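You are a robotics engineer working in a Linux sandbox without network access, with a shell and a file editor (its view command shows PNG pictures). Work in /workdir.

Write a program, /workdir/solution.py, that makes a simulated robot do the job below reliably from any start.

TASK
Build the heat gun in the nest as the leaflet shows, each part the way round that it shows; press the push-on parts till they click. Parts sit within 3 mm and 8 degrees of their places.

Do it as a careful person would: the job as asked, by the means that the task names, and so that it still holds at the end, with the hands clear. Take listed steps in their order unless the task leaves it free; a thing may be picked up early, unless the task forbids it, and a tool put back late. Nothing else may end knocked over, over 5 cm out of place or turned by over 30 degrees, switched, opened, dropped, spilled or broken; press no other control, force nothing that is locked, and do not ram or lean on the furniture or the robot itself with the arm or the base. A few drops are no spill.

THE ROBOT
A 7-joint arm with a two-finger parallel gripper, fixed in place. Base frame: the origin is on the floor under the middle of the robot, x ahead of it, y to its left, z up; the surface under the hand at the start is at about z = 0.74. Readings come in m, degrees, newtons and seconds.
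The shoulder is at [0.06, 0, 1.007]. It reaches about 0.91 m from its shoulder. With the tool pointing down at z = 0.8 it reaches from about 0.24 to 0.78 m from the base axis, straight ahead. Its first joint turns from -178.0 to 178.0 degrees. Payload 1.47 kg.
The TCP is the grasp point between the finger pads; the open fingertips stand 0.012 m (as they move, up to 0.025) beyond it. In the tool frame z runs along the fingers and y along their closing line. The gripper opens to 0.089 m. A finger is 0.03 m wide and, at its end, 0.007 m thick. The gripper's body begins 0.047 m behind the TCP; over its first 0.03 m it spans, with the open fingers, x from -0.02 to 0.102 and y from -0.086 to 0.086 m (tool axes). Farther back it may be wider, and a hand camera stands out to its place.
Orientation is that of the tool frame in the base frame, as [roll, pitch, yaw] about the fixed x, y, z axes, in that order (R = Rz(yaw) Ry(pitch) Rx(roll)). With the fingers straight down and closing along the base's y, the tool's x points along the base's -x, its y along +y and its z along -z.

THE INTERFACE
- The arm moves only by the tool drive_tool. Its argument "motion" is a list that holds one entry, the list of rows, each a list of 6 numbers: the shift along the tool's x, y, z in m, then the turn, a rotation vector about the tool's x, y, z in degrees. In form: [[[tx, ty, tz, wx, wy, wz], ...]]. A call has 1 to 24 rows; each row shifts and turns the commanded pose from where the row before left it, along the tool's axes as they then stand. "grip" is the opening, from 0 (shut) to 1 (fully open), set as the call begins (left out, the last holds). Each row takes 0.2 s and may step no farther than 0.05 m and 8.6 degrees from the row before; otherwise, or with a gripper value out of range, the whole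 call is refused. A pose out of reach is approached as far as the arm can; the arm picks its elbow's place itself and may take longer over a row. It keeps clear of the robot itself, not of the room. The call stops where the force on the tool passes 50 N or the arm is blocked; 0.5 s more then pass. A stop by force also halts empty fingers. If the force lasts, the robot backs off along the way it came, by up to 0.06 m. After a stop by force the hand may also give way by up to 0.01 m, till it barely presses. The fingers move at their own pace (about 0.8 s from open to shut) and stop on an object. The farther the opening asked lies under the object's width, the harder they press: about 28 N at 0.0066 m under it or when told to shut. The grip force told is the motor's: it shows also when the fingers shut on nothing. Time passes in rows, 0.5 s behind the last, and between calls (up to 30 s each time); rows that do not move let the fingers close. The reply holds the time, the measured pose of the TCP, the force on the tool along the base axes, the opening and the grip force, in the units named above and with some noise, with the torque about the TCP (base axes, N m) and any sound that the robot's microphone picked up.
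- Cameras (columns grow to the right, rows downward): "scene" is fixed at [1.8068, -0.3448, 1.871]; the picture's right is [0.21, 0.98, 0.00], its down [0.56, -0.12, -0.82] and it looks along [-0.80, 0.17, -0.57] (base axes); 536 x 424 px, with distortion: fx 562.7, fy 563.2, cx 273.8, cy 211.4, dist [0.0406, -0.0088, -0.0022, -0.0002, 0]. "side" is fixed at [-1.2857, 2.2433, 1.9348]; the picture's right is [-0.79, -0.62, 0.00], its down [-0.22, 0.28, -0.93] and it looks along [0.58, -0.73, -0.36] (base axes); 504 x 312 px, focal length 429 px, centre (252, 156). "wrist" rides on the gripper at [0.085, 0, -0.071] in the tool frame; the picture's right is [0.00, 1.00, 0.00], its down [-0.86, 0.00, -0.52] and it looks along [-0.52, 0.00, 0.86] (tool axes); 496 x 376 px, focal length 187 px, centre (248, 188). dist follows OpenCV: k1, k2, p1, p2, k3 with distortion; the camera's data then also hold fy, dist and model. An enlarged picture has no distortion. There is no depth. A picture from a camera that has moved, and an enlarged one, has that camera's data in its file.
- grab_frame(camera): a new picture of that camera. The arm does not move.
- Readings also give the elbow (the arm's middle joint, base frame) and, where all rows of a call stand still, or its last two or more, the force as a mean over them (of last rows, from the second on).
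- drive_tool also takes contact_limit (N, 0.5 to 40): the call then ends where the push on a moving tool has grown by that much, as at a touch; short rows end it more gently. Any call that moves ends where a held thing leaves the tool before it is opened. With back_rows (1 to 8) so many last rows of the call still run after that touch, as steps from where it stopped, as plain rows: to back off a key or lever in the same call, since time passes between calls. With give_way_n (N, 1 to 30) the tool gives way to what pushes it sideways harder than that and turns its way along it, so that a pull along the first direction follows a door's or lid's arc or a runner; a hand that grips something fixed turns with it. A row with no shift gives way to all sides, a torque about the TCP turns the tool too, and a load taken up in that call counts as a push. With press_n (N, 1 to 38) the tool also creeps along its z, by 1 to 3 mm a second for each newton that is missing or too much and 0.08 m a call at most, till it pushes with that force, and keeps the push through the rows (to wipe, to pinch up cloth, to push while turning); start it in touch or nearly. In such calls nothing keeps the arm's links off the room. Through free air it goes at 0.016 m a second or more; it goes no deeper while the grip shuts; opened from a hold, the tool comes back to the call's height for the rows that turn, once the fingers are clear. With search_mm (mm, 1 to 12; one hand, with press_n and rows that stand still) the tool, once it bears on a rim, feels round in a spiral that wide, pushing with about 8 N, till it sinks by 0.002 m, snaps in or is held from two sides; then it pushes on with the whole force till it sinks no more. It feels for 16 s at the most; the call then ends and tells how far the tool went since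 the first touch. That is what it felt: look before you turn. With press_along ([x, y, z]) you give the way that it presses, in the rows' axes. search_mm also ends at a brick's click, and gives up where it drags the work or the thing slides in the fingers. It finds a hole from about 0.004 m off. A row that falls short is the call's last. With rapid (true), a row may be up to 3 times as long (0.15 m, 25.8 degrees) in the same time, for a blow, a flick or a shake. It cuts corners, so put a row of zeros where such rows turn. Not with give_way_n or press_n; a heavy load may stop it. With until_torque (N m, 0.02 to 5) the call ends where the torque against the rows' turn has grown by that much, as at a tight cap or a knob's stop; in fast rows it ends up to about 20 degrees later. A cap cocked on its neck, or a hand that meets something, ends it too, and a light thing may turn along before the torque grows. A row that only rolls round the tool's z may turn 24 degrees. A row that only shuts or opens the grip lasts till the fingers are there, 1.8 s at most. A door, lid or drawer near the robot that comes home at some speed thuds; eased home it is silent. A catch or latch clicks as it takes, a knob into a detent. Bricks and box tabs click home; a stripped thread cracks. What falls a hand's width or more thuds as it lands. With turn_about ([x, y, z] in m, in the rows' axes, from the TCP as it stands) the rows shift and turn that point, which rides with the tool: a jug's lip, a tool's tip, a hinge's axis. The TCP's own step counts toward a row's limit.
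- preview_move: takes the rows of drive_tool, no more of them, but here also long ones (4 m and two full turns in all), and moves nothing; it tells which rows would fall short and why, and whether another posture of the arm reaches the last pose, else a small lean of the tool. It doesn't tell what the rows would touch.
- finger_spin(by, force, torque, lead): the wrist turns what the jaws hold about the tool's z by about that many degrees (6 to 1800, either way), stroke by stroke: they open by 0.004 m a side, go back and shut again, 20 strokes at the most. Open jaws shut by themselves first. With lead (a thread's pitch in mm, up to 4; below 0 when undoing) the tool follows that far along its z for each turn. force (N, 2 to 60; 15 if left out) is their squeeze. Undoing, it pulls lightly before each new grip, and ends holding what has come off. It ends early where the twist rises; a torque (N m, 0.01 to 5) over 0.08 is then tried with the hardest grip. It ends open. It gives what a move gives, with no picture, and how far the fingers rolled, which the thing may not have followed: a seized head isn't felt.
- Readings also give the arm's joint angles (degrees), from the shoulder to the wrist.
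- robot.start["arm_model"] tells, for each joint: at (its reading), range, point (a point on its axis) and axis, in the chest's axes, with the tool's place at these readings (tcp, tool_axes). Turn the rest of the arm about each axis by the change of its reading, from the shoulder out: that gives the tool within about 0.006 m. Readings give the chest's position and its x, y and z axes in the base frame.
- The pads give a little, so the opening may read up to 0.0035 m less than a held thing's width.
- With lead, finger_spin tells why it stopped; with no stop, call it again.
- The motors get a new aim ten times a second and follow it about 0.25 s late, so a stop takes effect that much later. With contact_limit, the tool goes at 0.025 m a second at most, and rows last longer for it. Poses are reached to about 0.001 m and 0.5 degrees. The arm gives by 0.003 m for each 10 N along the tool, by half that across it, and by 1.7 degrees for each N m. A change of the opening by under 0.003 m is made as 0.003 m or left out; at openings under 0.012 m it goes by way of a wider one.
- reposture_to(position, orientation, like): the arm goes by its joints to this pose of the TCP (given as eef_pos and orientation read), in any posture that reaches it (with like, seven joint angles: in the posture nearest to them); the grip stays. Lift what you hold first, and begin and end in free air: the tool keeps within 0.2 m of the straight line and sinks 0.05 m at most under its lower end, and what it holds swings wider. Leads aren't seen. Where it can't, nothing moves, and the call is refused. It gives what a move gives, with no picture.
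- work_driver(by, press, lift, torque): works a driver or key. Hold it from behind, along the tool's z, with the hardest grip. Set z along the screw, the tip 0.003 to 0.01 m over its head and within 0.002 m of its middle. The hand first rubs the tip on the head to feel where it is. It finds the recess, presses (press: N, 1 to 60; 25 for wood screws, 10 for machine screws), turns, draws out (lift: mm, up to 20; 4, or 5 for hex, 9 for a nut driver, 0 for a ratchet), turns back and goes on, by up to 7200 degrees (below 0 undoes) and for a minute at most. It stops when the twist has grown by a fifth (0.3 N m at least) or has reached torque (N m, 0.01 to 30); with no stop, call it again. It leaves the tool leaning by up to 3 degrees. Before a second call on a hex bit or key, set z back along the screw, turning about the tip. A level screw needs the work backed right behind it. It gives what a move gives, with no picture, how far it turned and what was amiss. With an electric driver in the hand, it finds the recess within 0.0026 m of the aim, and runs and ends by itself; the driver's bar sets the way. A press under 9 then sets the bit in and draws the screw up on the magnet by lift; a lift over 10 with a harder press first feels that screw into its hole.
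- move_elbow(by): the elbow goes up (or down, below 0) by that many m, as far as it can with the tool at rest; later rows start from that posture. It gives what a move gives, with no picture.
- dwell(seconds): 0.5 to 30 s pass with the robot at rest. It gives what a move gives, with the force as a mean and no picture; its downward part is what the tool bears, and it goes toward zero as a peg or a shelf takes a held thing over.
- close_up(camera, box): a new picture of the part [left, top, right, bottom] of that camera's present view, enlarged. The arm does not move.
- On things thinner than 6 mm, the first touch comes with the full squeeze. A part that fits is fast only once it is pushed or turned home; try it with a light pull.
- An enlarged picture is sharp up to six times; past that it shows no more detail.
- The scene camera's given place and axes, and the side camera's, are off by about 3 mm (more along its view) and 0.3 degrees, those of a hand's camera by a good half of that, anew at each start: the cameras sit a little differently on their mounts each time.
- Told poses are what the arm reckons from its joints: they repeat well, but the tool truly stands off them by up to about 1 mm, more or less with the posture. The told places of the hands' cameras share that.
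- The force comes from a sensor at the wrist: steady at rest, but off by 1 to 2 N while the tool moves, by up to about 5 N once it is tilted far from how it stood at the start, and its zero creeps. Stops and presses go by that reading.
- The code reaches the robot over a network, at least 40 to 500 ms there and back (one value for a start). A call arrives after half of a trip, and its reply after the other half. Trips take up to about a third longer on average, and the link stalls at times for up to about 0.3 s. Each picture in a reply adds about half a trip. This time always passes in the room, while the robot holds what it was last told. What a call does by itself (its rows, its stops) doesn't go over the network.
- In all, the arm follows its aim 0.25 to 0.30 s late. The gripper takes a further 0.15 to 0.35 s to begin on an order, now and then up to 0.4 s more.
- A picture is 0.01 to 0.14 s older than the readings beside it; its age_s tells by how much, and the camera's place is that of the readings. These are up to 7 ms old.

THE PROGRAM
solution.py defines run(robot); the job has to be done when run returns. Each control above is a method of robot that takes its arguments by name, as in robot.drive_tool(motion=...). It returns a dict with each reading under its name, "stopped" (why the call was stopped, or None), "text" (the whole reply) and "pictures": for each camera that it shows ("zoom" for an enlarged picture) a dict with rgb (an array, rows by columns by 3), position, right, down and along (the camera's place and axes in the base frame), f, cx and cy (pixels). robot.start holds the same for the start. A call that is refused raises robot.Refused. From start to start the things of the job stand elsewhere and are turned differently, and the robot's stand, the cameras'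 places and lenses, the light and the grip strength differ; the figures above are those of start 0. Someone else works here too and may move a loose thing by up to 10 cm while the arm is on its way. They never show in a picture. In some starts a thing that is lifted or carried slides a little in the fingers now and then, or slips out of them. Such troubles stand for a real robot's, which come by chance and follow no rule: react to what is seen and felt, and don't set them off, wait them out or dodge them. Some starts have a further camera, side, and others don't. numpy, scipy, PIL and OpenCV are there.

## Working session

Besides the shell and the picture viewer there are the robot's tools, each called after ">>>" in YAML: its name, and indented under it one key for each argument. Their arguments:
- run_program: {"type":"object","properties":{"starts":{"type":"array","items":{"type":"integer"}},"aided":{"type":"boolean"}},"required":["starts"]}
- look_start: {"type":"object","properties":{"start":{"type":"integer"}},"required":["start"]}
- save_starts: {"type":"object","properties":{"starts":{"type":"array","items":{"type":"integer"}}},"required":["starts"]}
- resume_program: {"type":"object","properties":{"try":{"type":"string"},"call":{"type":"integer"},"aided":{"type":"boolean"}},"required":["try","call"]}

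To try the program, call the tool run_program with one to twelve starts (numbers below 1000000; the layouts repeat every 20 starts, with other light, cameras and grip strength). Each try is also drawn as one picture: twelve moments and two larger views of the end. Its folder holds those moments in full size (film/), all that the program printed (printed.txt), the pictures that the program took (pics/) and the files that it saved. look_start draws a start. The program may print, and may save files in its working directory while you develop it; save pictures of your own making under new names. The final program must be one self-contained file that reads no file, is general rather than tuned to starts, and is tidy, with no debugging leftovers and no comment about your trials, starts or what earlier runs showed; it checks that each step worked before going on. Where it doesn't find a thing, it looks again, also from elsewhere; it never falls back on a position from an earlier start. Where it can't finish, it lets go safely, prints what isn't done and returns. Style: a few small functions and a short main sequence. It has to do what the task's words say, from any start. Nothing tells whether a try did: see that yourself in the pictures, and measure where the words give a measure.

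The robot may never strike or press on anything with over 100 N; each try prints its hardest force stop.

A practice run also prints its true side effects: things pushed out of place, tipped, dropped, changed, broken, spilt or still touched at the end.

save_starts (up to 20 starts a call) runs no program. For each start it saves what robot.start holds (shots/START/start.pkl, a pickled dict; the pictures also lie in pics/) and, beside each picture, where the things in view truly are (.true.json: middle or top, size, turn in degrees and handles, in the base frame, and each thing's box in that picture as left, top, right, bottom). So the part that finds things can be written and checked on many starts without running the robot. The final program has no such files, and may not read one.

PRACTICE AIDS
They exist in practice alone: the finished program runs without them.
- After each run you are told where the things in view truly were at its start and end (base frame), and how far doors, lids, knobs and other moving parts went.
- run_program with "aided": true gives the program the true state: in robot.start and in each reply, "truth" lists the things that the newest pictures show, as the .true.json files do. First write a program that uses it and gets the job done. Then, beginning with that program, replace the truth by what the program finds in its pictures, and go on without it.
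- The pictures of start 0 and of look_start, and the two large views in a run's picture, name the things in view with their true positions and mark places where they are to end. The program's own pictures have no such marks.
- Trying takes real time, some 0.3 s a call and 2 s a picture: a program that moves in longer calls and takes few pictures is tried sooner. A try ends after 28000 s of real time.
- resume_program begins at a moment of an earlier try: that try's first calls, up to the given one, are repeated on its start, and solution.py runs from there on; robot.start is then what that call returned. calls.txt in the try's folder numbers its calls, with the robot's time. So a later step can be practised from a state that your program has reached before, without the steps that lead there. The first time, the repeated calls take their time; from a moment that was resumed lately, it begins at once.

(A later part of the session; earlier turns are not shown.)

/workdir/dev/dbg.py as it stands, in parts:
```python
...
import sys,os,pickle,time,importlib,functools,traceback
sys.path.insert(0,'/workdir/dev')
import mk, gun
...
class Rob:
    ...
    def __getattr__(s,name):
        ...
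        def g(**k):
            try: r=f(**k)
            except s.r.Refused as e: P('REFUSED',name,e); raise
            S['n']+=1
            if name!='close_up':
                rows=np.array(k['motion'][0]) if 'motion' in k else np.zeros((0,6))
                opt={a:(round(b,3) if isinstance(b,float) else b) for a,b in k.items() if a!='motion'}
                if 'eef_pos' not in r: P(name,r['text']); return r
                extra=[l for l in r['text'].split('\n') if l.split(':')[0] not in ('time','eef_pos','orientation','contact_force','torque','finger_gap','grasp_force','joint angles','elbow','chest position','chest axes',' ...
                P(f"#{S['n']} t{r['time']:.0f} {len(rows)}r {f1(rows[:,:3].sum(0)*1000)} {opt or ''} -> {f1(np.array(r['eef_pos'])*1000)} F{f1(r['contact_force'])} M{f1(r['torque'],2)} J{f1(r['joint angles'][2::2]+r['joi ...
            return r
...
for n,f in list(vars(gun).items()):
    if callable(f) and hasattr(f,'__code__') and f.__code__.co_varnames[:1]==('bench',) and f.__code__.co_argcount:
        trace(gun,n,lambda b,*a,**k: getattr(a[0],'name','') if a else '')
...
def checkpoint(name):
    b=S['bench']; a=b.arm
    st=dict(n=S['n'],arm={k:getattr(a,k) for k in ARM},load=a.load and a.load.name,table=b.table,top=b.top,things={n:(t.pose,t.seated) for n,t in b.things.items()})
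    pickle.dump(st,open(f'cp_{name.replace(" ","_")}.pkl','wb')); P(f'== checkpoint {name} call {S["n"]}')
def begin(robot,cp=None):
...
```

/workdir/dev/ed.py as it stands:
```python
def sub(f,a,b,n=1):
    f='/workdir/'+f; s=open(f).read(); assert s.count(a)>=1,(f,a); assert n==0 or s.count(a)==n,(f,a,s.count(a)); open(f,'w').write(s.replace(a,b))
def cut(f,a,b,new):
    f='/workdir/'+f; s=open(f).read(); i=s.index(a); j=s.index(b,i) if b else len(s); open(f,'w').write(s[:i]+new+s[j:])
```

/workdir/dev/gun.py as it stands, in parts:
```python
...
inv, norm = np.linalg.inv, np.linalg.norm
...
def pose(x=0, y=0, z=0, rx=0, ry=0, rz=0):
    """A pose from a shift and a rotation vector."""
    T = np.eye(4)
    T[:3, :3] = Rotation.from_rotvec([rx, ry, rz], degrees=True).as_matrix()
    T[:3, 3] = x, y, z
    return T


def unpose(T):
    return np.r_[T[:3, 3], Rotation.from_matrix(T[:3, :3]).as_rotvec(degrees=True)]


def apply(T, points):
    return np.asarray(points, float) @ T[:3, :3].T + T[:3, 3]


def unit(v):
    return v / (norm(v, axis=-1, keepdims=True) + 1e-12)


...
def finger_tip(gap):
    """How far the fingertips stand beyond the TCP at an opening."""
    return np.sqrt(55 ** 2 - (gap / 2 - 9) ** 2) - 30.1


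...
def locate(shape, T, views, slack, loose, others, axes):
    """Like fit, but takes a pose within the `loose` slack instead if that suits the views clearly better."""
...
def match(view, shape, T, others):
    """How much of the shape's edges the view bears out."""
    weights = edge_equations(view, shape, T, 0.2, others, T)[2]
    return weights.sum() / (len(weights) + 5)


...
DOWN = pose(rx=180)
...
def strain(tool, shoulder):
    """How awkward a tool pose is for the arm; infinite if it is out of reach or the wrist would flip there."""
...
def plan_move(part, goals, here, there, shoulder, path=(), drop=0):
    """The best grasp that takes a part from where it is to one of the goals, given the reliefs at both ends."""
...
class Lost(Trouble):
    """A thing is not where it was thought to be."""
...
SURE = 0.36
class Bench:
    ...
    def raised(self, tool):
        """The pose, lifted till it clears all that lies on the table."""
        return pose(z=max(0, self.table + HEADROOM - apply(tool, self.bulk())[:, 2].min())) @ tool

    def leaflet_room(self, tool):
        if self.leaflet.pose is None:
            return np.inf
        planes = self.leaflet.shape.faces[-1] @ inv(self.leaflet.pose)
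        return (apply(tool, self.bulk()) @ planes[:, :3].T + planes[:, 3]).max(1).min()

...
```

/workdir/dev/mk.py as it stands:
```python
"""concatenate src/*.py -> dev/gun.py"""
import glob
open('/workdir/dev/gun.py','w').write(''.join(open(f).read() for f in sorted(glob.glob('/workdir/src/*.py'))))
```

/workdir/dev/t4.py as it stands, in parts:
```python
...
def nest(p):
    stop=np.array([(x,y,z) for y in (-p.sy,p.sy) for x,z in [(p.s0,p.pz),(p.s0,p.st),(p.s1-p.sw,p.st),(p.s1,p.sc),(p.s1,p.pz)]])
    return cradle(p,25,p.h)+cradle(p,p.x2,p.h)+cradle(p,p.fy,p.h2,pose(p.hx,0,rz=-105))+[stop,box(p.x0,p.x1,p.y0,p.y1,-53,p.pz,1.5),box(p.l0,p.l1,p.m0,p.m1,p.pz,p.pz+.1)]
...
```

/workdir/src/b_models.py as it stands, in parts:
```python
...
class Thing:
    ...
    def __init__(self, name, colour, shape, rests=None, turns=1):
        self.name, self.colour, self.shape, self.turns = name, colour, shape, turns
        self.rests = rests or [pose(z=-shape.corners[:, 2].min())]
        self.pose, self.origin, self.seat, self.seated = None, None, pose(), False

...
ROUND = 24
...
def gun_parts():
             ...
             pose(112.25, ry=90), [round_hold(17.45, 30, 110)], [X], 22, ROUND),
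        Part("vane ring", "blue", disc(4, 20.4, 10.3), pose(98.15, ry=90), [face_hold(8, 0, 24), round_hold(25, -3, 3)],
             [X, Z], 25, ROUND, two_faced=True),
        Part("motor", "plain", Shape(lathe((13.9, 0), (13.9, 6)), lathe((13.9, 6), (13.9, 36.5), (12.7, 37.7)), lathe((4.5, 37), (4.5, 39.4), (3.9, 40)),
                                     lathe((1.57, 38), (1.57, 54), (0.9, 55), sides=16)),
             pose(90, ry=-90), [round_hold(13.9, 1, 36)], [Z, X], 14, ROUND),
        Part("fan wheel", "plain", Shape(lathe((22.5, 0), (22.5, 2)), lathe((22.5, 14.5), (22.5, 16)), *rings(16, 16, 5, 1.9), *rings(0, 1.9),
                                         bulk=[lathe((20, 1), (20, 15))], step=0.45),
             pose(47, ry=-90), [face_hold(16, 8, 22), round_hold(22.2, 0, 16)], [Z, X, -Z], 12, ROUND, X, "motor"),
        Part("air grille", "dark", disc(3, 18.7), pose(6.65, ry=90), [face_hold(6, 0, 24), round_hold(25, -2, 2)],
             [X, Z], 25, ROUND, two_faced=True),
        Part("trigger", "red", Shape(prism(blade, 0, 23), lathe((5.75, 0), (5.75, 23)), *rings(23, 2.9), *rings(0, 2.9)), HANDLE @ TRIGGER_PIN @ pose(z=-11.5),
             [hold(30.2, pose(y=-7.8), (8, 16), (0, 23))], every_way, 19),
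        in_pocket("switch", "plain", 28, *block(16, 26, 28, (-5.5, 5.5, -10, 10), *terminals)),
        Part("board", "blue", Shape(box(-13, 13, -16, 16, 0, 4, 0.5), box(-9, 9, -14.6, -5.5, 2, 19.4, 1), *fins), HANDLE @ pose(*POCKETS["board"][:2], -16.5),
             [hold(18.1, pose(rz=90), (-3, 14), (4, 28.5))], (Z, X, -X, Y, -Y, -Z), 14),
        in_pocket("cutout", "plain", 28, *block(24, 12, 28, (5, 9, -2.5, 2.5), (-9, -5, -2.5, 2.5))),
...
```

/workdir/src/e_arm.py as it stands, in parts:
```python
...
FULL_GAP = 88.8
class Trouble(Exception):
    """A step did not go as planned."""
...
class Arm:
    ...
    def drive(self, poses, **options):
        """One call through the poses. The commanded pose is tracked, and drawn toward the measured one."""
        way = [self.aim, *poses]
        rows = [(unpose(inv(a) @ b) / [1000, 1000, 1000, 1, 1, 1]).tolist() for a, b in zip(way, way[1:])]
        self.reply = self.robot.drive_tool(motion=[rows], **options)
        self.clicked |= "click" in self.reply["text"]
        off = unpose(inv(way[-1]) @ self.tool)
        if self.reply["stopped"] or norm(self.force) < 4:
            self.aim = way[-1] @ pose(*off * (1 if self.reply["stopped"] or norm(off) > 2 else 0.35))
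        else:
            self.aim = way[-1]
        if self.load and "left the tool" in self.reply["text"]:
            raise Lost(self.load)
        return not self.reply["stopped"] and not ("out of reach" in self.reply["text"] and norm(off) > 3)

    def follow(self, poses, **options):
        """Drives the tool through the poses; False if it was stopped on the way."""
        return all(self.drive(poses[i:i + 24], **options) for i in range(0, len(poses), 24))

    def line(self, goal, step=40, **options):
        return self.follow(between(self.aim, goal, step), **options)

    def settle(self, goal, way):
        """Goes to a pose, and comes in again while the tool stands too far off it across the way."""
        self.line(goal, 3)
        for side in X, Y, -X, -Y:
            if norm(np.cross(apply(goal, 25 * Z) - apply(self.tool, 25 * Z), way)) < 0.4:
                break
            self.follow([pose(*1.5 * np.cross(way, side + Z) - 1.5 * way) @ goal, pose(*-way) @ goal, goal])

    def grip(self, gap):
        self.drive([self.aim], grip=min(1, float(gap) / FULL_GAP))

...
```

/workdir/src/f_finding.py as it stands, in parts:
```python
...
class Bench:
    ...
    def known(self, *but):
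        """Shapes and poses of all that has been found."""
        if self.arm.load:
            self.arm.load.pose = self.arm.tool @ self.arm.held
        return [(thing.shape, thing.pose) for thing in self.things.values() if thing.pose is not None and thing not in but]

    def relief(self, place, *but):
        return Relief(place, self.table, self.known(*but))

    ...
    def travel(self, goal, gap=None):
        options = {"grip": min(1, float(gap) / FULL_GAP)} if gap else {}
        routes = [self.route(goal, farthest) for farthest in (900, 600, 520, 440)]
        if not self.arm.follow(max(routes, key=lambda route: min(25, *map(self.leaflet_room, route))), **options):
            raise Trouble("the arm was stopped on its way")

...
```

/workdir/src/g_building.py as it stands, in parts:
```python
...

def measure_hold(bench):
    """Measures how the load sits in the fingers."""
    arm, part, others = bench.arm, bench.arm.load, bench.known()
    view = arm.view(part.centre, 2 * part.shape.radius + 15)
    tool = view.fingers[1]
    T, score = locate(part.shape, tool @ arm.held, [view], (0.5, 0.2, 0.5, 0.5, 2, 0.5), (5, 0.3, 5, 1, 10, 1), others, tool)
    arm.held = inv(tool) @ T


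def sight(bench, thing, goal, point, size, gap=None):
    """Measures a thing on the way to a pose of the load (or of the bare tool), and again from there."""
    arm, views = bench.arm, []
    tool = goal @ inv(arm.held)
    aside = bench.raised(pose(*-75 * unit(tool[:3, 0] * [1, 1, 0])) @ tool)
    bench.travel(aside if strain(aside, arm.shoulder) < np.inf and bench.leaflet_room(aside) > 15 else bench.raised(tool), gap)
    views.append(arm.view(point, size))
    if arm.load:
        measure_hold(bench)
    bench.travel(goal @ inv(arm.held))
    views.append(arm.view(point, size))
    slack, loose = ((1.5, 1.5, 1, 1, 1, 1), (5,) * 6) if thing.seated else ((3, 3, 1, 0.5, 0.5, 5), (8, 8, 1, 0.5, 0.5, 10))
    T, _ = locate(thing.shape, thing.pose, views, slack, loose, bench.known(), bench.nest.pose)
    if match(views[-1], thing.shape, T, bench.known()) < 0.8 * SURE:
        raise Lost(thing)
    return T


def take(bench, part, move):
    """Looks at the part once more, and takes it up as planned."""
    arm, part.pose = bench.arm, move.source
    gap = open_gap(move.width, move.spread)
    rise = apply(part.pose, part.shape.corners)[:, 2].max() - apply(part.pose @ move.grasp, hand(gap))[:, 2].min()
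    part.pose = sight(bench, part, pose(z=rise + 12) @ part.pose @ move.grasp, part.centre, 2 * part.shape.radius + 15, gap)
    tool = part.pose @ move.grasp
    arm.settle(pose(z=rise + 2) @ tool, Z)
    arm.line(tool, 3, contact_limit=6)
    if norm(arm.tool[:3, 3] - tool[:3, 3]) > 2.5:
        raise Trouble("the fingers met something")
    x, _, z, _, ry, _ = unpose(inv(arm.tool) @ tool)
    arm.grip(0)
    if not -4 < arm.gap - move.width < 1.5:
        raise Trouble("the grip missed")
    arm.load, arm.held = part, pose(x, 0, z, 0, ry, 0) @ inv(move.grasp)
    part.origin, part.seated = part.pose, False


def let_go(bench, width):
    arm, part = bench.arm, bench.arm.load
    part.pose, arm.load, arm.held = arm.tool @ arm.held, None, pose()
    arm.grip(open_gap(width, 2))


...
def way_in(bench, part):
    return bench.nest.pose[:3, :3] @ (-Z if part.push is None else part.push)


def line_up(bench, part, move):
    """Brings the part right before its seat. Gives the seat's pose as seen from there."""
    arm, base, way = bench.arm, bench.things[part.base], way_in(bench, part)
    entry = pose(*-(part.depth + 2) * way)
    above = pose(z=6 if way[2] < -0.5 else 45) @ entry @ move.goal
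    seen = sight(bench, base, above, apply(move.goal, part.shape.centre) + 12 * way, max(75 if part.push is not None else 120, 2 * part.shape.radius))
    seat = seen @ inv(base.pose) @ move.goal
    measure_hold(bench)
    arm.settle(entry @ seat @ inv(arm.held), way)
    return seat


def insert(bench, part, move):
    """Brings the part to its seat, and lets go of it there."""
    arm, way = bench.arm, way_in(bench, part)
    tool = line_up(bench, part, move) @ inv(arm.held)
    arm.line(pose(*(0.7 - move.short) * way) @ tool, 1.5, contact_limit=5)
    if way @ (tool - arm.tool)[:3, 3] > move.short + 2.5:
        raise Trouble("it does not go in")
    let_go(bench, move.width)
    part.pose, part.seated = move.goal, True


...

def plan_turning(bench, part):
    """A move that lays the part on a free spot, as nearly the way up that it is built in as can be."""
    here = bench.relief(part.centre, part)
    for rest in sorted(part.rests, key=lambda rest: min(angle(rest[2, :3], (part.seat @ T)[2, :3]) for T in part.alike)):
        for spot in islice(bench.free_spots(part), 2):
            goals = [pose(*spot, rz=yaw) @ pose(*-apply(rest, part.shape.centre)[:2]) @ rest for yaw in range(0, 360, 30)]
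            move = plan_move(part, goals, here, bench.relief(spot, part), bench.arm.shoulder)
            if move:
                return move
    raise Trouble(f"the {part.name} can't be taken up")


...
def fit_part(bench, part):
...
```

View /workdir/v/a.png

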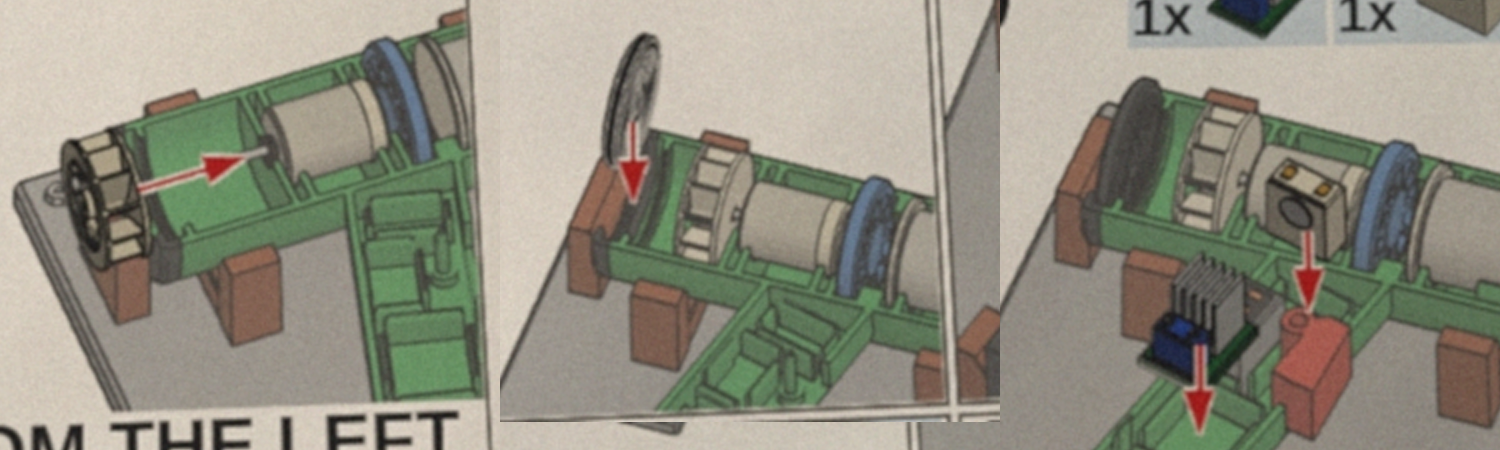

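```bash
cd /workdir
cat > /tmp/e.py <<'E'
import sys; sys.path.insert(0,'/workdir/dev')
from ed import *
sub('src/b_models.py','pose(47, ry=-90)','pose(46.3, ry=-90)')
sub('src/b_models.py','[Z, X, -Z], 12, ROUND, X, "motor")','[Z, X, -Z], 11.3, ROUND, X, "motor")')
sub('src/e_arm.py','''self.clicked |= "click" in self.reply["text"]''','''self.clicked |= "click" in self.reply["text"] or "snap" in self.reply["text"]''')
sub('src/f_finding.py','''    def relief(self, place, *but):''','''    def shift(self, thing, T):
        """Gives a thing a new pose; the parts that are seated on it follow."""
        for part in self.parts:
            if part.seated and part.base == thing.name:
                self.shift(part, T @ inv(thing.pose) @ part.pose)
        thing.pose = T

    def seat(self, part):
        """The part's place on its base, as that stands now."""
        base = self.things[part.base]
        return base.pose @ inv(base.laid) @ part.seat

    def relief(self, place, *but):''')
sub('src/b_models.py','self.pose, self.origin, self.seat, self.seated = None, None, pose(), False','self.pose, self.origin, self.seated = None, None, False')
sub('src/f_finding.py','''        base = self.things[part.base]
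        return base.pose @ inv(base.laid) @ part.seat
''','''        base = self.things[part.base]
        return base.pose @ inv(base.seat) @ part.seat
''')
sub('src/b_models.py','self.pose, self.origin, self.seated = None, None, False','self.pose, self.origin, self.seat, self.seated = None, None, pose(), False')
cut('src/g_building.py','def line_up(','def plan_turning(','''def entry(bench, part, turn, back):
    """The tool's pose that holds the load so far before its seat."""
    return pose(*-back * way_in(bench, part)) @ bench.seat(part) @ turn @ inv(bench.arm.held)


def line_up(bench, part, turn):
    """Brings the load over the place where it enters, and measures its base and the hold there."""
    arm, base, way = bench.arm, bench.things[part.base], way_in(bench, part)
    above = pose(z=6 if way[2] < -0.5 else 45) @ entry(bench, part, turn, part.depth + 2) @ arm.held
    point = apply(bench.seat(part), part.shape.centre) + 12 * way
    bench.shift(base, sight(bench, base, above, point, max(120 if part.push is None else 75, 2 * part.shape.radius)))
    measure_hold(bench)


def insert(bench, part, turn, short):
    """Lowers the load into its seat, to within `short`."""
    arm, way = bench.arm, way_in(bench, part)
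    arm.settle(entry(bench, part, turn, part.depth + 2), way)
    arm.line(entry(bench, part, turn, short - 0.7), 1.5, contact_limit=5)
    if way @ (entry(bench, part, turn, 0) - arm.tool)[:3, 3] > short + 2.5:
        raise Trouble("it does not go in")


def follow_motor(bench):
    """Measures how far the motor, and with it the housing, has been pushed along."""
    motor = bench.things["motor"]
    view = bench.arm.view(motor.centre, 70)
    T, _ = locate(motor.shape, motor.pose, [view], (3, 1, 0.2, 0.1, 0.1, 1), (8, 1.5, 0.2, 0.1, 0.1, 2), bench.known(), bench.nest.pose)
    bench.shift(bench.things["lower half"], T @ inv(motor.pose) @ bench.things["lower half"].pose)


def thread_wheel(bench, wheel, turn):
    """Slides the wheel onto the shaft. The light housing gives way rather than pushes back, so the eye tells how far it is on."""
    arm, way = bench.arm, way_in(bench, wheel)
    for y, z in 0.7 * SEARCH[:7]:
        aside, lack = pose(*bench.nest.pose[:3, :3] @ [0, y, z + 0.3]), wheel.depth
        arm.settle(aside @ entry(bench, wheel, turn, lack + 1.5), way)
        for _ in range(5):
            arm.line(aside @ entry(bench, wheel, turn, max(lack - 5, 1)), 0.8, contact_limit=3)
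            follow_motor(bench)
            lack = way @ (entry(bench, wheel, turn, 0) - arm.tool)[:3, 3]
            if lack < 3.5:
                return
            if lack > wheel.depth - 1.5:
                break
        arm.line(aside @ entry(bench, wheel, turn, wheel.depth + 3), 2)
    raise Trouble("the wheel does not go on")


def squeeze_wheel(bench):
    """Presses the wheel home with one finger on its hub and the other behind the vane ring, then draws the housing back."""
    arm, housing, way = bench.arm, bench.things["lower half"], bench.nest.pose[:3, 0]
    tools = [bench.things["motor"].pose @ inv(bench.things["motor"].seat) @ pose(66, 0, 10.2, ry=-17) @ pose(rz=side) @ DOWN @ pose(z=-15.3)
             for side in (90, -90)]
    tool = min(tools, key=lambda tool: strain(tool, arm.shoulder))
    bench.travel(pose(z=25) @ tool, FULL_GAP)
    arm.line(tool, 2, contact_limit=4)
    arm.clicked = False
    arm.grip(0)
    for force in 4, 10, 18, 26, 34:
        if not arm.clicked:
            arm.press(way, force)
    arm.press(way, 1)
    arm.grip(arm.gap + 4)
    arm.line(pose(*-way * (5 + way @ (housing.pose - bench.nest.pose)[:3, 3]) - Z) @ arm.tool, 1, contact_limit=4)
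    arm.line(pose(*1.5 * way) @ arm.tool)
    bench.shift(housing, bench.nest.pose)


def plan_seating(bench, part):
    goal, way = bench.seat(part), way_in(bench, part)
    path = [-back * way for back in (part.depth / 2, part.depth + 2)] if abs(way[2]) < 0.5 else []
    return plan_move(part, [goal @ T for T in part.alike], bench.relief(part.centre, part), bench.relief(goal[:3, 3], part),
                     bench.arm.shoulder, path, 6 * (part.push is None))


''')
sub('src/g_building.py','''            insert(bench, part, move)
            break
''','''            turn = inv(bench.seat(part)) @ move.goal
            line_up(bench, part, turn)
            if part.name == "fan wheel":
                thread_wheel(bench, part, turn)
            else:
                insert(bench, part, turn, move.short)
            let_go(bench, move.width)
            part.pose, part.seated = bench.seat(part), True
            if part.name == "fan wheel":
                squeeze_wheel(bench)
            break
''')
sub('src/g_building.py','''def measure_hold(bench):''','''SEARCH = np.array([(0, 0), (0, 1), (1, 0), (-1, 0), (0, -1), (1.3, 1.3), (-1.3, 1.3), (-1.3, -1.3), (1.3, -1.3)])


def measure_hold(bench):''')
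sub('src/e_arm.py','''    def grip(self, gap):''','''    def press(self, way, force, **options):
        """Pushes along a direction with a force."""
        self.drive([self.aim] * 4, press_n=force, press_along=(way @ self.tool[:3, :3]).tolist(), **options)
        self.aim = self.tool

    def grip(self, gap):''')
sub('dev/lg','click|','heard|')
E
python /tmp/e.py
cat > solution.py <<'E'
import sys; sys.path.insert(0,'/workdir/dev')
from dbg import *
def run(robot):
    b=begin(robot,'018_start15/cp_turned.pkl')
    for p in b.parts[:4]: p.pose=b.seat(p)
    for p in b.parts[4:12]:
        gun.fit_part(b,p); checkpoint(p.name)
E
```

```text
(no output)
```

>>> resume_program:
  try: "018_start15"
  call: 191

```text
start 15: the program ran to its end; ended at 858 s after 225 calls; force stops 0; side effects: none; picture: runs/023_start15/film.png
truly, at the start (base frame, m): lower housing half middle [0.37, -0.13, 0.758], turned -93.0 degrees; air grille middle [0.555, -0.334, 0.774], turned 12.0 degrees; vane ring middle [0.563, -0.377, 0.774], turned 9.0 degrees; heater cartridge middle [0.616, -0.305, 0.772], turned 5.0 degrees; fan motor middle [0.343, -0.266, 0.767], turned -7.0 degrees; ceramic cutout middle [0.599, 0.228, 0.754], turned 179.0 degrees; trigger switch middle [0.33, 0.31, 0.754], turned -125.0 degrees; speed board middle [0.475, 0.606, 0.754], turned 124.0 degrees; block capacitor middle [0.27, 0.413, 0.754], turned -151.0 degrees; mains inlet middle [0.377, 0.391, 0.755], turned 164.0 degrees; trigger middle [0.421, 0.518, 0.751], turned -115.0 degrees; fan wheel middle [0.611, 0.082, 0.748], turned 76.0 degrees; upper housing half middle [0.595, 0.421, 0.759], turned 86.0 degrees; heat shield middle [0.542, -0.268, 0.778], turned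 -79.0 degrees; spot nozzle middle [0.651, -0.136, 0.755], turned 109.0 degrees; grip pad middle [0.435, -0.367, 0.745], turned -111.0 degrees
truly, at the end (base frame, m): lower housing half middle [0.446, 0.103, 0.783], turned -90.0 degrees; air grille middle [0.517, 0.19, 0.793], turned -2.0 degrees; vane ring middle [0.518, 0.098, 0.793], turned 179.0 degrees; heater cartridge middle [0.516, 0.021, 0.794], turned 179.0 degrees; fan motor middle [0.517, 0.133, 0.793], turned 0.0 degrees; ceramic cutout middle [0.476, 0.112, 0.792], turned 75.0 degrees; trigger switch middle [0.452, 0.127, 0.792], turned -106.0 degrees; speed board middle [0.414, 0.129, 0.792], turned -105.0 degrees; block capacitor middle [0.387, 0.137, 0.792], turned 74.0 degrees; mains inlet middle [0.365, 0.142, 0.793], turned -106.0 degrees; trigger middle [0.445, 0.102, 0.793], turned -104.0 degrees; fan wheel middle [0.517, 0.157, 0.793], turned 0.0 degrees; upper housing half middle [0.595, 0.421, 0.759], turned 86.0 degrees; heat shield middle [0.542, -0.267, 0.778], turned -110.0 degrees; spot nozzle middle [0.651, -0.136, 0.755], turned 109.0 degrees; heat knob middle [0.343, -0.327, 0.747], turned -42.0 degrees
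```

```bash
cd /workdir && dev/lg 023 "fit |plan |search|left the|==|!!|heard|stopped|press_n" 170
```

```text
  plan fan wheel 30.0s merit 9.4 w16 spread 6.0 short 0.0 tip [38.3 0.0 15.0] z [-0.00 0.00 -1.00] x [-0.00 1.00 0.00] pick [-0 0 -102] place [-0 0 -19]
   fit fan wheel [193, 195] [-5.03 3.49 -1.27 0.00 -0.03 -0.97] score 0.76 [0.78 0.78]
    fit fan wheel [202] [0.40 -0.04 0.59 -0.22 0.01 -0.05] score 0.60 [0.66]
   fit motor [201, 204] [0.67 0.51 -0.70 0.01 -0.27 -0.10] score 0.56 [0.55 0.62]
   fit fan wheel [205] [-0.90 0.02 2.01 -0.08 3.09 -0.14] score 0.68 [0.74]
   fit motor [208] [0.10 0.18 -0.00 0.00 0.01 -0.26] score 0.60 [0.65]
   fit motor [210] [0.27 0.12 -0.01 0.00 0.01 0.23] score 0.62 [0.65]
  #215 t508 4r [-0.0 -0.0 0.0] {'press_n': 4, 'press_along': [0.0027875800300364902, 0.9583547073680355, 0.28556695233010576]} -> [516.8 135.7 821.0] F[0.3 2.9 3.9] g72.8
  #216 t510 4r [0.0 0.0 -0.0] {'press_n': 10, 'press_along': [0.004532875305220058, 0.9598323726702895, 0.28053746526193396]} -> [516.1 131.3 820.8] F[-0.1 7.7 2.8] g72.0
  #217 t511 4r [0.0 0.0 0.0] {'press_n': 1, 'press_along': [0.013265392668096829, 0.9621712300756117, 0.27212231325664327]} -> [516.3 131.8 820.8] F[0.0 1.1 4.3] g72.5/28
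   fit fan wheel [222, 224] [4.57 1.32 0.93 -0.01 0.77 -1.34] score 0.77 [0.77 0.79]
== checkpoint fan wheel call 224
  plan air grille 1.0s merit 14.2 w6 spread 6.0 short 0.0 tip [6.7 0.0 -6.7] z [-0.00 0.00 -1.00] x [-0.00 1.00 0.00] pick [-0 0 45] place [-0 0 -23]
   fit air grille [226, 228] [-0.69 0.06 -0.04 0.01 -0.01 0.03] score 0.64 [0.67 0.69]
    fit air grille [235] [-0.13 -0.05 -0.04 -0.10 -0.03 -0.03] score 0.62 [0.69]
   fit lower half [234, 237] [2.73 0.94 0.50 -0.23 -0.20 -1.31] score 0.58 [0.57 0.56]
   fit air grille [238] [-0.05 -0.04 -0.01 -0.10 -0.02 0.03] score 0.59 [0.66]
   fit air grille [245, 247] [0.86 -0.82 -0.30 0.02 0.18 -0.04] score 0.66 [0.70 0.68]
== checkpoint air grille call 247
  plan trigger 0.1s merit 10.9 w30.2 spread 6.0 short 1.3 tip [100.8 -72.3 0.2] z [0.00 -0.00 -1.00] x [-0.96 0.28 -0.00] pick [0 -0 10] place [-0 0 59]
   fit trigger [249, 251] [0.20 -0.07 -0.34 -0.10 -0.27 0.02] score 0.72 [0.72 0.76]
    fit trigger [259] [-0.04 0.03 -0.14 0.14 -0.00 -0.22] score 0.71 [0.74]
   fit lower half [258, 261] [0.17 0.03 -1.19 0.14 0.11 -0.02] score 0.58 [0.61 0.55]
   fit trigger [262] [0.04 0.01 -0.05 0.05 -0.01 -0.11] score 0.70 [0.73]
  #264 t594 14r [0.2 -0.1 20.4] {'contact_limit': 5} -> [442.8 97.9 818.8] F[0.3 -0.2 1.2] g30.5/28 stopped in row 14: TOUCH
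   fit trigger [267, 269] [0.28 0.21 -0.16 1.49 4.37 1.14] score 0.75 [0.74 0.77]
== checkpoint trigger call 269
  plan switch 0.6s merit 12.1 w26 spread 6.0 short 1.3 tip [67.2 -61.6 -1.2] z [0.00 -0.00 -1.00] x [-0.96 0.28 -0.00] pick [-0 0 6] place [-0 0 55]
   fit switch [271, 273] [0.14 0.00 -0.34 -0.24 -0.31 0.01] score 0.76 [0.80 0.76]
    fit switch [279] [-0.64 -0.06 -0.58 -0.01 -0.90 -0.06] score 0.68 [0.72]
   fit lower half [278, 281] [0.02 0.08 0.66 -0.02 0.37 -0.02] score 0.63 [0.66 0.55]
   fit switch [282] [-0.02 -0.02 -0.02 0.01 0.02 -0.06] score 0.70 [0.75]
   fit switch [288, 290] [-1.19 0.32 0.58 -0.02 -0.33 0.26] score 0.75 [0.76 0.75]
== checkpoint switch call 290
  plan board 0.1s merit 9.8 w18.1 spread 6.0 short 2.0 tip [70.8 -99.3 1.1] z [-0.05 -0.17 -0.98] x [-0.28 -0.94 0.18] pick [-4 -9 -22] place [6 8 144]
   fit board [292, 294] [-0.16 -0.15 0.01 -0.07 -0.04 0.33] score 0.64 [0.75 0.69]
    fit board [303] [-0.74 -0.07 2.18 0.06 -0.73 -0.09] score 0.68 [0.72]
   fit lower half [302, 305] [-1.19 0.03 0.04 0.50 -0.19 0.49] score 0.58 [0.60 0.57]
   fit board [306] [-0.22 -0.01 -0.20 -0.02 -1.87 0.05] score 0.65 [0.71]
   fit board [311, 313] [-0.58 -0.49 0.94 0.44 -0.44 0.09] score 0.71 [0.75 0.75]
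== checkpoint board call 313
  plan cutout 3.0s merit 5.4 w24 spread 6.0 short 2.6 tip [88.7 -33.6 1.8] z [0.05 0.17 -0.98] x [0.27 0.95 0.18] pick [9 -4 66] place [-5 -9 -31]
   fit cutout [315, 317] [-0.05 0.13 -0.26 0.03 -0.45 0.22] score 0.72 [0.77 0.73]
    fit cutout [324] [-0.35 -0.02 -0.35 0.09 -0.16 0.01] score 0.67 [0.73]
   fit lower half [323, 326] [-0.01 0.04 -0.30 0.27 0.16 0.05] score 0.59 [0.61 0.54]
   fit cutout [327] [-0.37 -0.03 2.31 -0.05 -0.54 -0.06] score 0.67 [0.73]
   fit cutout [336, 338] [0.65 1.58 0.94 -0.39 0.23 0.11] score 0.75 [0.79 0.72]
== checkpoint cutout call 338
  plan inlet 0.3s merit 14.2 w17 spread 6.0 short 0.4 tip [55.6 -150.6 -0.9] z [-0.00 0.01 -1.00] x [-0.96 0.27 0.01] pick [-0 0 -67] place [-0 -0 49]
   fit inlet [340, 342] [0.15 0.00 0.69 0.13 -0.11 -0.07] score 0.74 [0.78 0.74]
    fit inlet [351] [-0.47 -0.06 -0.26 -0.04 -0.88 -0.10] score 0.69 [0.74]
   fit lower half [350, 353] [-0.08 0.74 0.37 -0.64 -0.12 0.18] score 0.61 [0.62 0.58]
   fit inlet [354] [-0.15 -0.00 0.01 -0.05 -0.20 -0.06] score 0.73 [0.77]
  #357 t753 11r [-0.4 0.0 16.4] {'contact_limit': 5} -> [365.4 143.5 820.5] F[-0.4 -0.4 1.0] g16.8/28 stopped in row 11: TOUCH
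   fit inlet [360, 362] [-0.63 0.48 0.34 0.09 -0.27 0.08] score 0.74 [0.74 0.75]
== checkpoint inlet call 362
  plan capacitor 2.3s merit 5.2 w26 spread 6.0 short 1.3 tip [58.5 -140.2 -0.4] z [-0.00 0.00 -1.00] x [0.27 0.96 -0.00] pick [-0 0 57] place [-0 0 -40]
   fit capacitor [364, 366] [0.12 0.12 0.16 0.36 -0.56 0.05] score 0.80 [0.78 0.81]
   #374 t781 24r [-175.7 136.8 -106.5]  -> [299.7 336.7 888.9] F[-0.1 -0.2 0.4] g0.0/23 heard: thud | stopped in row 9: the held thing left the tool; the commanded pose i
   !! sight the capacitor is not where it was
  !! line_up the capacitor is not where it was
  search capacitor 380 0.72 [324.0 282.5 745.4]
  plan capacitor NONE 0.4s
  plan capacitor 1.5s merit 3.5 w26 spread 6.0 short 0.0 tip [-110.4 -172.8 -38.7] z [-0.44 -0.75 -0.50] x [-0.25 -0.44 0.87] pick [-14 27 27] place [58 16 105]
   fit capacitor [382, 384] [0.32 0.12 0.71 0.13 0.40 0.14] score 0.74 [0.74 0.76]
   fit capacitor [389] [0.21 -0.00 0.17 0.05 -0.01 -0.08] score 0.71 [0.74]
  #391 t815 8r [-4.4 0.0 2.3] {'contact_limit': 2.5} -> [360.7 298.2 766.7] F[0.1 0.1 0.4] g26.0/28 stopped in row 8: TOUCH
  plan capacitor 2.2s merit 5.0 w26 spread 6.0 short 1.3 tip [58.5 -140.2 -0.4] z [-0.00 0.00 -1.00] x [0.27 0.96 -0.00] pick [-0 0 -80] place [-0 0 -40]
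   fit capacitor [395, 397] [0.18 -0.54 0.47 -0.53 0.33 0.24] score 0.78 [0.78 0.78]
    fit capacitor [405] [-0.26 -0.07 -0.18 0.09 -0.77 -0.07] score 0.79 [0.81]
   fit lower half [404, 407] [0.07 -0.22 -1.21 0.02 1.29 -0.28] score 0.62 [0.64 0.58]
   fit capacitor [408] [0.02 -0.01 -0.01 0.02 0.07 -0.05] score 0.78 [0.80]
  #411 t852 11r [-0.0 0.4 15.4] {'contact_limit': 5} -> [374.7 139.8 819.2] F[-0.3 0.0 -0.1] g26.0/28 stopped in row 11: TOUCH
   fit capacitor [414, 416] [0.17 0.05 0.87 -0.35 -0.66 -0.08] score 0.76 [0.78 0.75]
== checkpoint capacitor call 416
```

```bash
cd /workdir && sed -i "s/opt={a:(round(b,3) if isinstance(b,float) else b) for a,b in k.items() if a!='motion'}/opt={a:(round(b,3) if isinstance(b,float) else b) for a,b in k.items() if a not in ('motion','press_along')}/" dev/dbg.py; grep -E "#2(1[2-9]|20) " runs/023*/log.txt | sed 's/.press_along.: [^}]*//; s/ J\[[^]]*\]//' | cut -c1-330; grep -A12 "#374" runs/023*/log.txt | cut -c1-200 | head -3; grep -B8 "#374" runs/023*/log.txt | cut -c1-150 | grep "#"
```

```text
  #212 t498 7r [-5.8 14.7 -6.6] {'grip': 1} -> [516.1 136.8 842.7] F[0.6 0.1 0.3] M[0.02 0.07 -0.03] g88.8/0 
  #213 t501 13r [0.0 -7.4 23.9] {'contact_limit': 4} -> [516.3 136.7 818.7] F[-0.1 0.0 0.5] M[0.04 -0.03 -0.01] g88.8/0 
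  #214 t506 1r [-0.0 -0.0 0.0] {'grip': 0.0} -> [517.1 137.6 820.9] F[-0.8 -0.1 5.6] M[0.45 -0.04 0.00] g72.8/28 
  #215 t508 4r [-0.0 -0.0 0.0] {'press_n': 4, } -> [516.8 135.7 821.0] F[0.3 2.9 3.9] M[0.52 0.03 -0.15] g72.8/28 
  #216 t510 4r [0.0 0.0 -0.0] {'press_n': 10, } -> [516.1 131.3 820.8] F[-0.1 7.7 2.8] M[0.69 -0.03 -0.58] g72.0/28 heard: snap
  #217 t511 4r [0.0 0.0 0.0] {'press_n': 1, } -> [516.3 131.8 820.8] F[0.0 1.1 4.3] M[0.48 0.00 -0.44] g72.5/28 
  #218 t513 1r [-0.0 0.0 0.0] {'grip': 0.861} -> [516.5 131.8 821.3] F[0.1 -0.1 0.5] M[0.05 0.00 -0.01] g76.4/0 
  #219 t515 6r [0.1 -5.4 -0.9] {'contact_limit': 4} -> [516.5 134.9 817.7] F[-0.4 -0.5 0.7] M[0.04 -0.05 0.00] g76.7/0 
  #220 t516 1r [0.0 1.4 0.4]  -> [515.7 133.9 817.9] F[-0.2 -0.3 0.7] M[0.09 -0.03 0.00] g76.4/0 
   #374 t781 24r [-175.7 136.8 -106.5]  -> [299.7 336.7 888.9] F[-0.1 -0.2 0.4] M[0.02 0.01 0.01] J[-44 -6 -25 49] g0.0/23 heard: thud | stopped in row 9: the held thing left the tool; the commanded p
   !! sight the capacitor is not where it was
  !! line_up the capacitor is not where it was
  #372 t777 5r [0.1 -0.1 13.2] {'contact_limit': 6} -> [276.1 402.0 781.0] F[0.1 -0.1 0.2] M[0.01 0.03 0.01] J[-33 18 -70 34] g38.1/0 
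  #373 t778 1r [0.0 0.0 0.0] {'grip': 0.0} -> [276.2 401.9 780.8] F[0.1 -0.2 0.4] M[0.04 0.02 0.00] J[-33 18 -70 34] g26.0/28 
   #374 t781 24r [-175.7 136.8 -106.5]  -> [299.7 336.7 888.9] F[-0.1 -0.2 0.4] M[0.02 0.01 0.01] J[-44 -6 -25 49] g0.0/23 heard: thud | stopped in ro
```

```bash
cd /workdir && cat > /tmp/e.py <<'E'
import sys; sys.path.insert(0,'/workdir/dev')
from ed import *
cut('src/g_building.py','    arm.grip(arm.gap + 4)\n','def plan_seating(','''    arm.grip(FULL_GAP)


def true_up(bench):
    """Slides the housing back to its place in the nest if it has been pushed out of it."""
    arm, housing = bench.arm, bench.things["lower half"]
    grasp = min([pose(53, 0, -7, rz=side) @ DOWN @ pose(z=-finger_tip(58)) for side in (0, 180)], key=lambda T: strain(bench.nest.pose @ T, arm.shoulder))
    for _ in range(4):
        bench.shift(housing, sight(bench, housing, pose(z=45) @ housing.pose @ grasp, apply(housing.pose, [70, -20, 0]), 170, 72))
        x, y, z, _, _, yaw = unpose(inv(bench.nest.pose) @ housing.pose)
        if max(abs(x), abs(y), abs(y + 3 * yaw), z - 1) < 1.5:
            return
        arm.line(housing.pose @ grasp, 4, contact_limit=6)
        arm.grip(0)
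        arm.line(bench.nest.pose @ grasp, 1, contact_limit=8)
        arm.grip(66)
        bench.shift(housing, bench.nest.pose)
    raise Trouble("the housing does not sit in the nest")


def push_on(bench, part, turn):
    """Pushes the load on till it clicks."""
    arm, way = bench.arm, way_in(bench, part)
    arm.clicked = False
    insert(bench, part, turn, 0)
    for force in 10, 20, 30, 38:
        if not arm.clicked:
            arm.press(way, force)
    arm.press(way, 1)


''')
sub('src/g_building.py','''            else:
                insert(bench, part, turn, move.short)
''','''            elif part.push is not None:
                push_on(bench, part, turn)
            else:
                insert(bench, part, turn, move.short)
''')
sub('src/g_building.py','''                squeeze_wheel(bench)
''','''                squeeze_wheel(bench)
                true_up(bench)
''')
sub('src/g_building.py','''> short + 2.5:''','''> short + 2.5 + 3 * (part.push is not None):''')
sub('dev/dbg.py',"if callable(f) and hasattr(f,'__code__') and","if n not in ('way_in','entry') and callable(f) and hasattr(f,'__code__') and")
E
python /tmp/e.py
cat > solution.py <<'E'
import sys; sys.path.insert(0,'/workdir/dev')
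from dbg import *
def run(robot):
    b=begin(robot,'023_start15/cp_capacitor.pkl')
    gun.true_up(b); checkpoint('trued')
    for p in b.parts[12:]:
        gun.fit_part(b,p); checkpoint(p.name)
E
```

```text
(no output)
```

>>> resume_program:
  try: "023_start15"
  call: 416

```text
start 15: the program crashed; ended at 913 s after 33 calls; force stops 0; side effects: none; picture: runs/024_start15/film.png
truly, at the start (base frame, m): lower housing half middle [0.37, -0.13, 0.758], turned -93.0 degrees; air grille middle [0.555, -0.334, 0.774], turned 12.0 degrees; vane ring middle [0.563, -0.377, 0.774], turned 9.0 degrees; heater cartridge middle [0.616, -0.305, 0.772], turned 5.0 degrees; fan motor middle [0.343, -0.266, 0.767], turned -7.0 degrees; ceramic cutout middle [0.599, 0.228, 0.754], turned 179.0 degrees; trigger switch middle [0.33, 0.31, 0.754], turned -125.0 degrees; speed board middle [0.475, 0.606, 0.754], turned 124.0 degrees; block capacitor middle [0.27, 0.413, 0.754], turned -151.0 degrees; mains inlet middle [0.377, 0.391, 0.755], turned 164.0 degrees; trigger middle [0.421, 0.518, 0.751], turned -115.0 degrees; fan wheel middle [0.611, 0.082, 0.748], turned 76.0 degrees; upper housing half middle [0.595, 0.421, 0.759], turned 86.0 degrees; heat shield middle [0.542, -0.268, 0.778], turned -79.0 degrees; spot nozzle middle [0.651, -0.136, 0.755], turned 109.0 degrees; grip pad middle [0.435, -0.367, 0.745], turned -111.0 degrees
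truly, at the end (base frame, m): lower housing half middle [0.446, 0.104, 0.783], turned -90.0 degrees; air grille middle [0.555, -0.333, 0.774], turned 62.0 degrees; vane ring middle [0.516, 0.099, 0.793], turned 180.0 degrees; heater cartridge middle [0.516, 0.021, 0.793], turned 179.0 degrees; fan motor middle [0.517, 0.135, 0.793], turned 0.0 degrees; ceramic cutout middle [0.599, 0.228, 0.754], turned 179.0 degrees; trigger switch middle [0.33, 0.31, 0.754], turned -125.0 degrees; speed board middle [0.475, 0.606, 0.754], turned 124.0 degrees; block capacitor middle [0.27, 0.413, 0.754], turned -151.0 degrees; mains inlet middle [0.377, 0.391, 0.755], turned 164.0 degrees; trigger middle [0.421, 0.518, 0.751], turned -115.0 degrees; fan wheel middle [0.517, 0.172, 0.789], turned 0.0 degrees; upper housing half middle [0.595, 0.421, 0.759], turned 86.0 degrees; heat shield middle [0.541, -0.261, 0.776], turned 28.0 degrees; spot nozzle middle [0.651, -0.136, 0.755], turned 109.0 degrees; grip pad middle [0.435, -0.367, 0.745], turned -111.0 degrees
gun.Trouble: the housing does not sit in the nest
```

```bash
cd /workdir && dev/lg 024 "fit |plan |search|left the|==|!!|heard|stopped|press_n" 170
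```

```text
  fit lower half [419, 421] [3.31 -1.95 0.78 0.01 -1.40 -1.62] score 0.60 [0.60 0.58]
 #422 t862 12r [-4.2 -1.0 45.0] {'contact_limit': 6} -> [515.5 138.7 811.5] F[0.3 -0.1 1.6] g72.5/0 stopped in row 12: TOUCH
 #424 t866 9r [7.1 -0.5 3.8] {'contact_limit': 8} -> [516.9 143.5 818.7] F[-0.9 0.3 1.3] g27.2/28 stopped in row 9: TOUCH
  fit lower half [427, 429] [1.52 1.78 0.52 -0.06 0.11 -0.95] score 0.59 [0.61 0.56]
  fit lower half [435, 437] [1.36 2.34 0.41 0.27 0.19 -0.15] score 0.55 [0.60 0.54]
 #438 t892 12r [-1.5 2.2 44.3] {'contact_limit': 6} -> [517.8 144.5 811.7] F[-0.4 -0.1 1.5] g72.0/0 stopped in row 12: TOUCH
 #440 t896 6r [1.3 -2.7 4.0] {'contact_limit': 8} -> [517.2 145.3 818.8] F[-0.9 -0.7 0.9] g26.9/28 stopped in row 6: TOUCH
  fit lower half [443, 445] [1.63 2.47 -0.16 0.12 -0.00 -0.13] score 0.60 [0.61 0.57]
 #446 t907 12r [-1.6 2.6 44.9] {'contact_limit': 6} -> [517.1 144.8 811.3] F[0.2 -0.1 1.6] g72.0/0 stopped in row 12: TOUCH
 !! true_up the housing does not sit in the nest
```

```bash
cd /workdir
cat > /tmp/e.py <<'E'
import sys; sys.path.insert(0,'/workdir/dev')
from ed import *
sub('src/g_building.py','pose(53, 0, -7, rz=side)','pose(43, 0, -6, rz=side)')
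sub('src/g_building.py','''        arm.grip(0)
        arm.line(bench.nest.pose @ grasp, 1, contact_limit=8)
        arm.grip(66)
''','''        arm.grip(55)
        arm.line(bench.nest.pose @ grasp, 1, contact_limit=8)
        arm.grip(66)
''')
E
python /tmp/e.py
cat > solution.py <<'E'
import sys; sys.path.insert(0,'/workdir/dev')
from dbg import *
def run(robot):
    b=begin(robot,'012_start15/cp_survey.pkl')
    for p in b.parts[:2]+b.parts[12:]:
        gun.fit_part(b,p); checkpoint(p.name)
    gun.true_up(b)
E
```

```text
(no output)
```

>>> resume_program:
  try: "012_start15"
  call: 82

```text
start 15: the program crashed; ended at 348 s after 84 calls; force stops 0; side effects: hg shield is still touched; picture: runs/025_start15/film.png
truly, at the start (base frame, m): lower housing half middle [0.37, -0.13, 0.758], turned -93.0 degrees; air grille middle [0.555, -0.334, 0.774], turned 12.0 degrees; vane ring middle [0.563, -0.377, 0.774], turned 9.0 degrees; heater cartridge middle [0.616, -0.305, 0.772], turned 5.0 degrees; fan motor middle [0.343, -0.266, 0.767], turned -7.0 degrees; ceramic cutout middle [0.599, 0.228, 0.754], turned 179.0 degrees; trigger switch middle [0.33, 0.31, 0.754], turned -125.0 degrees; speed board middle [0.475, 0.606, 0.754], turned 124.0 degrees; block capacitor middle [0.27, 0.413, 0.754], turned -151.0 degrees; mains inlet middle [0.377, 0.391, 0.755], turned 164.0 degrees; trigger middle [0.421, 0.518, 0.751], turned -115.0 degrees; fan wheel middle [0.611, 0.082, 0.748], turned 76.0 degrees; upper housing half middle [0.595, 0.421, 0.759], turned 86.0 degrees; heat shield middle [0.542, -0.268, 0.778], turned -79.0 degrees; spot nozzle middle [0.651, -0.136, 0.755], turned 109.0 degrees; grip pad middle [0.435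, -0.367, 0.745], turned -111.0 degrees
truly, at the end (base frame, m): lower housing half middle [0.444, 0.105, 0.783], turned -90.0 degrees; heater cartridge middle [0.514, 0.023, 0.794], turned 1.0 degrees; fan motor middle [0.343, -0.266, 0.767], turned -7.0 degrees; ceramic cutout middle [0.599, 0.228, 0.754], turned 179.0 degrees; trigger switch middle [0.33, 0.31, 0.754], turned -125.0 degrees; speed board middle [0.475, 0.606, 0.754], turned 124.0 degrees; block capacitor middle [0.27, 0.413, 0.754], turned -151.0 degrees; mains inlet middle [0.377, 0.391, 0.755], turned 164.0 degrees; trigger middle [0.421, 0.518, 0.751], turned -115.0 degrees; fan wheel middle [0.611, 0.082, 0.748], turned 76.0 degrees; upper housing half middle [0.444, 0.105, 0.813], turned -90.0 degrees; heat shield middle [0.514, -0.067, 0.84], turned -29.0 degrees; spot nozzle middle [0.651, -0.136, 0.755], turned 109.0 degrees; grip pad middle [0.435, -0.367, 0.745], turned -111.0 degrees; heat knob middle [0.343, -0.327, 0.747], turned -42.0 degrees; parts rest middle [0.58, -0.314, 0.751], turned -79.0 degrees
gun.Lost: the heater is not where it was
```

```bash
cd /workdir && dev/lg 025 "fit |plan |search|left the|==|!!|heard|stopped|press_n" 170 | sed -n '/checkpoint heater/,$p'
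```

```text
== checkpoint heater call 126
  plan upper half 0.4s merit 8.0 w58 spread 6.0 short 0.0 tip [48.6 0.2 1.7] z [-0.02 -0.00 -1.00] x [1.00 -0.00 -0.02] pick [-0 0 47] place [1 -0 -108]
   fit upper half [129, 131] [0.29 -0.91 -0.16 0.30 -0.19 0.01] score 0.72 [0.74 0.70]
    fit upper half [138] [0.25 0.14 -0.21 -0.05 -0.13 0.31] score 0.75 [0.75]
   fit lower half [137, 140] [-0.60 -0.91 -0.68 0.90 -0.97 -0.08] score 0.61 [0.56 0.59]
   fit upper half [141] [0.07 0.04 -0.04 0.02 0.03 -0.04] score 0.76 [0.76]
   #143 t309 12r [0.1 0.3 16.5] {'contact_limit': 5} -> [514.7 151.9 817.7] F[0.1 -0.3 0.9] g58.0/28 stopped in row 12: TOUCH
  #144 t310 4r [0.0 0.0 -0.0] {'press_n': 10} -> [514.9 151.9 817.4] F[-0.5 -0.1 9.0] g58.0/28 
  #145 t312 4r [0.0 0.0 0.0] {'press_n': 20} -> [515.0 151.6 816.4] F[-4.9 -1.0 20.4] g58.0/28 
  #146 t313 4r [0.0 0.0 -0.0] {'press_n': 30} -> [516.2 152.2 815.7] F[-9.2 -2.3 30.9] g58.0/28 heard: snap
  #147 t315 4r [0.0 -0.0 0.0] {'press_n': 1} -> [513.3 151.8 815.9] F[0.2 0.0 -1.7] g58.0/27 
   fit upper half [150, 152] [-0.30 1.02 -0.40 -1.16 0.75 0.26] score 0.73 [0.73 0.73]
== checkpoint upper half call 152
  plan heat shield 0.5s merit 10.7 w57.0 spread 6.0 short 0.0 tip [193.1 -1.4 -11.6] z [0.00 0.01 -1.00] x [1.00 -0.00 0.00] pick [-0 0 -50] place [-0 -1 -91]
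   fit heat shield [154, 156] [-0.23 0.28 -0.00 -0.01 -0.03 0.06] score 0.79 [0.79 0.80]
    fit heat shield [164] [-0.64 0.01 -0.54 -0.01 -0.13 0.14] score 0.65 [0.68]
   fit heater [163, 166] [-0.04 0.57 -0.92 0.02 2.64 0.44] score 0.55 [0.59 0.00]
   !! sight the heater is not where it was
  !! line_up the heater is not where it was
 !! fit_part the heater is not where it was
```

```bash
cd /workdir && cat > /tmp/e.py <<'E'
import sys; sys.path.insert(0,'/workdir/dev')
from ed import *
cut('src/g_building.py','def sight(','def take(','''def sight(bench, thing, goal, point, size, gap=None, sides=(0,)):
    """Measures a thing from overhead, on the way to a pose of the load (or of the bare tool), and again from there."""
    arm, views = bench.arm, []
    for side in sides:
        tool = goal @ inv(arm.held)
        aside = bench.raised(pose(*side * tool[:3, 1] - 75 * unit(tool[:3, 0] * [1, 1, 0])) @ tool)
        bench.travel(aside if strain(aside, arm.shoulder) < np.inf and bench.leaflet_room(aside) > 15 else bench.raised(tool), gap)
        views.append(arm.view(point, size))
    if arm.load:
        measure_hold(bench)
    bench.travel(goal @ inv(arm.held))
    if len(sides) == 1:
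        views.append(arm.view(point, size))
    slack, loose = ((1.5, 1.5, 1, 1, 1, 1), (5,) * 6) if thing.seated else ((3, 3, 1, 0.5, 0.5, 5), (8, 8, 1, 0.5, 0.5, 10))
    T, _ = locate(thing.shape, thing.pose, views, slack, loose, bench.known(), bench.nest.pose)
    if match(views[-1], thing.shape, T, bench.known()) < 0.8 * SURE:
        raise Lost(thing)
    return T


''')
cut('src/g_building.py','    above = pose(z=6 if','    measure_hold(bench)\n\n\ndef insert','''    above = pose(z=6 if way[2] < -0.5 else 45) @ entry(bench, part, turn, part.depth + 2) @ arm.held
    if part.base == "heater":
        seen = sight(bench, base, above, apply(base.pose, 105 * Z), 75, sides=(60, -60))
    else:
        seen = sight(bench, base, above, apply(bench.seat(part), part.shape.centre) + 12 * way, max(120 if part.push is None else 75, 2 * part.shape.radius))
    bench.shift(base, seen)
''')
E
python /tmp/e.py
cat > solution.py <<'E'
import sys; sys.path.insert(0,'/workdir/dev')
from dbg import *
def run(robot):
    b=begin(robot,'012_start15/cp_survey.pkl')
    for p in b.parts[:2]+b.parts[12:]:
        gun.fit_part(b,p); checkpoint(p.name)
    gun.true_up(b)
E
```

```text
(no output)
```

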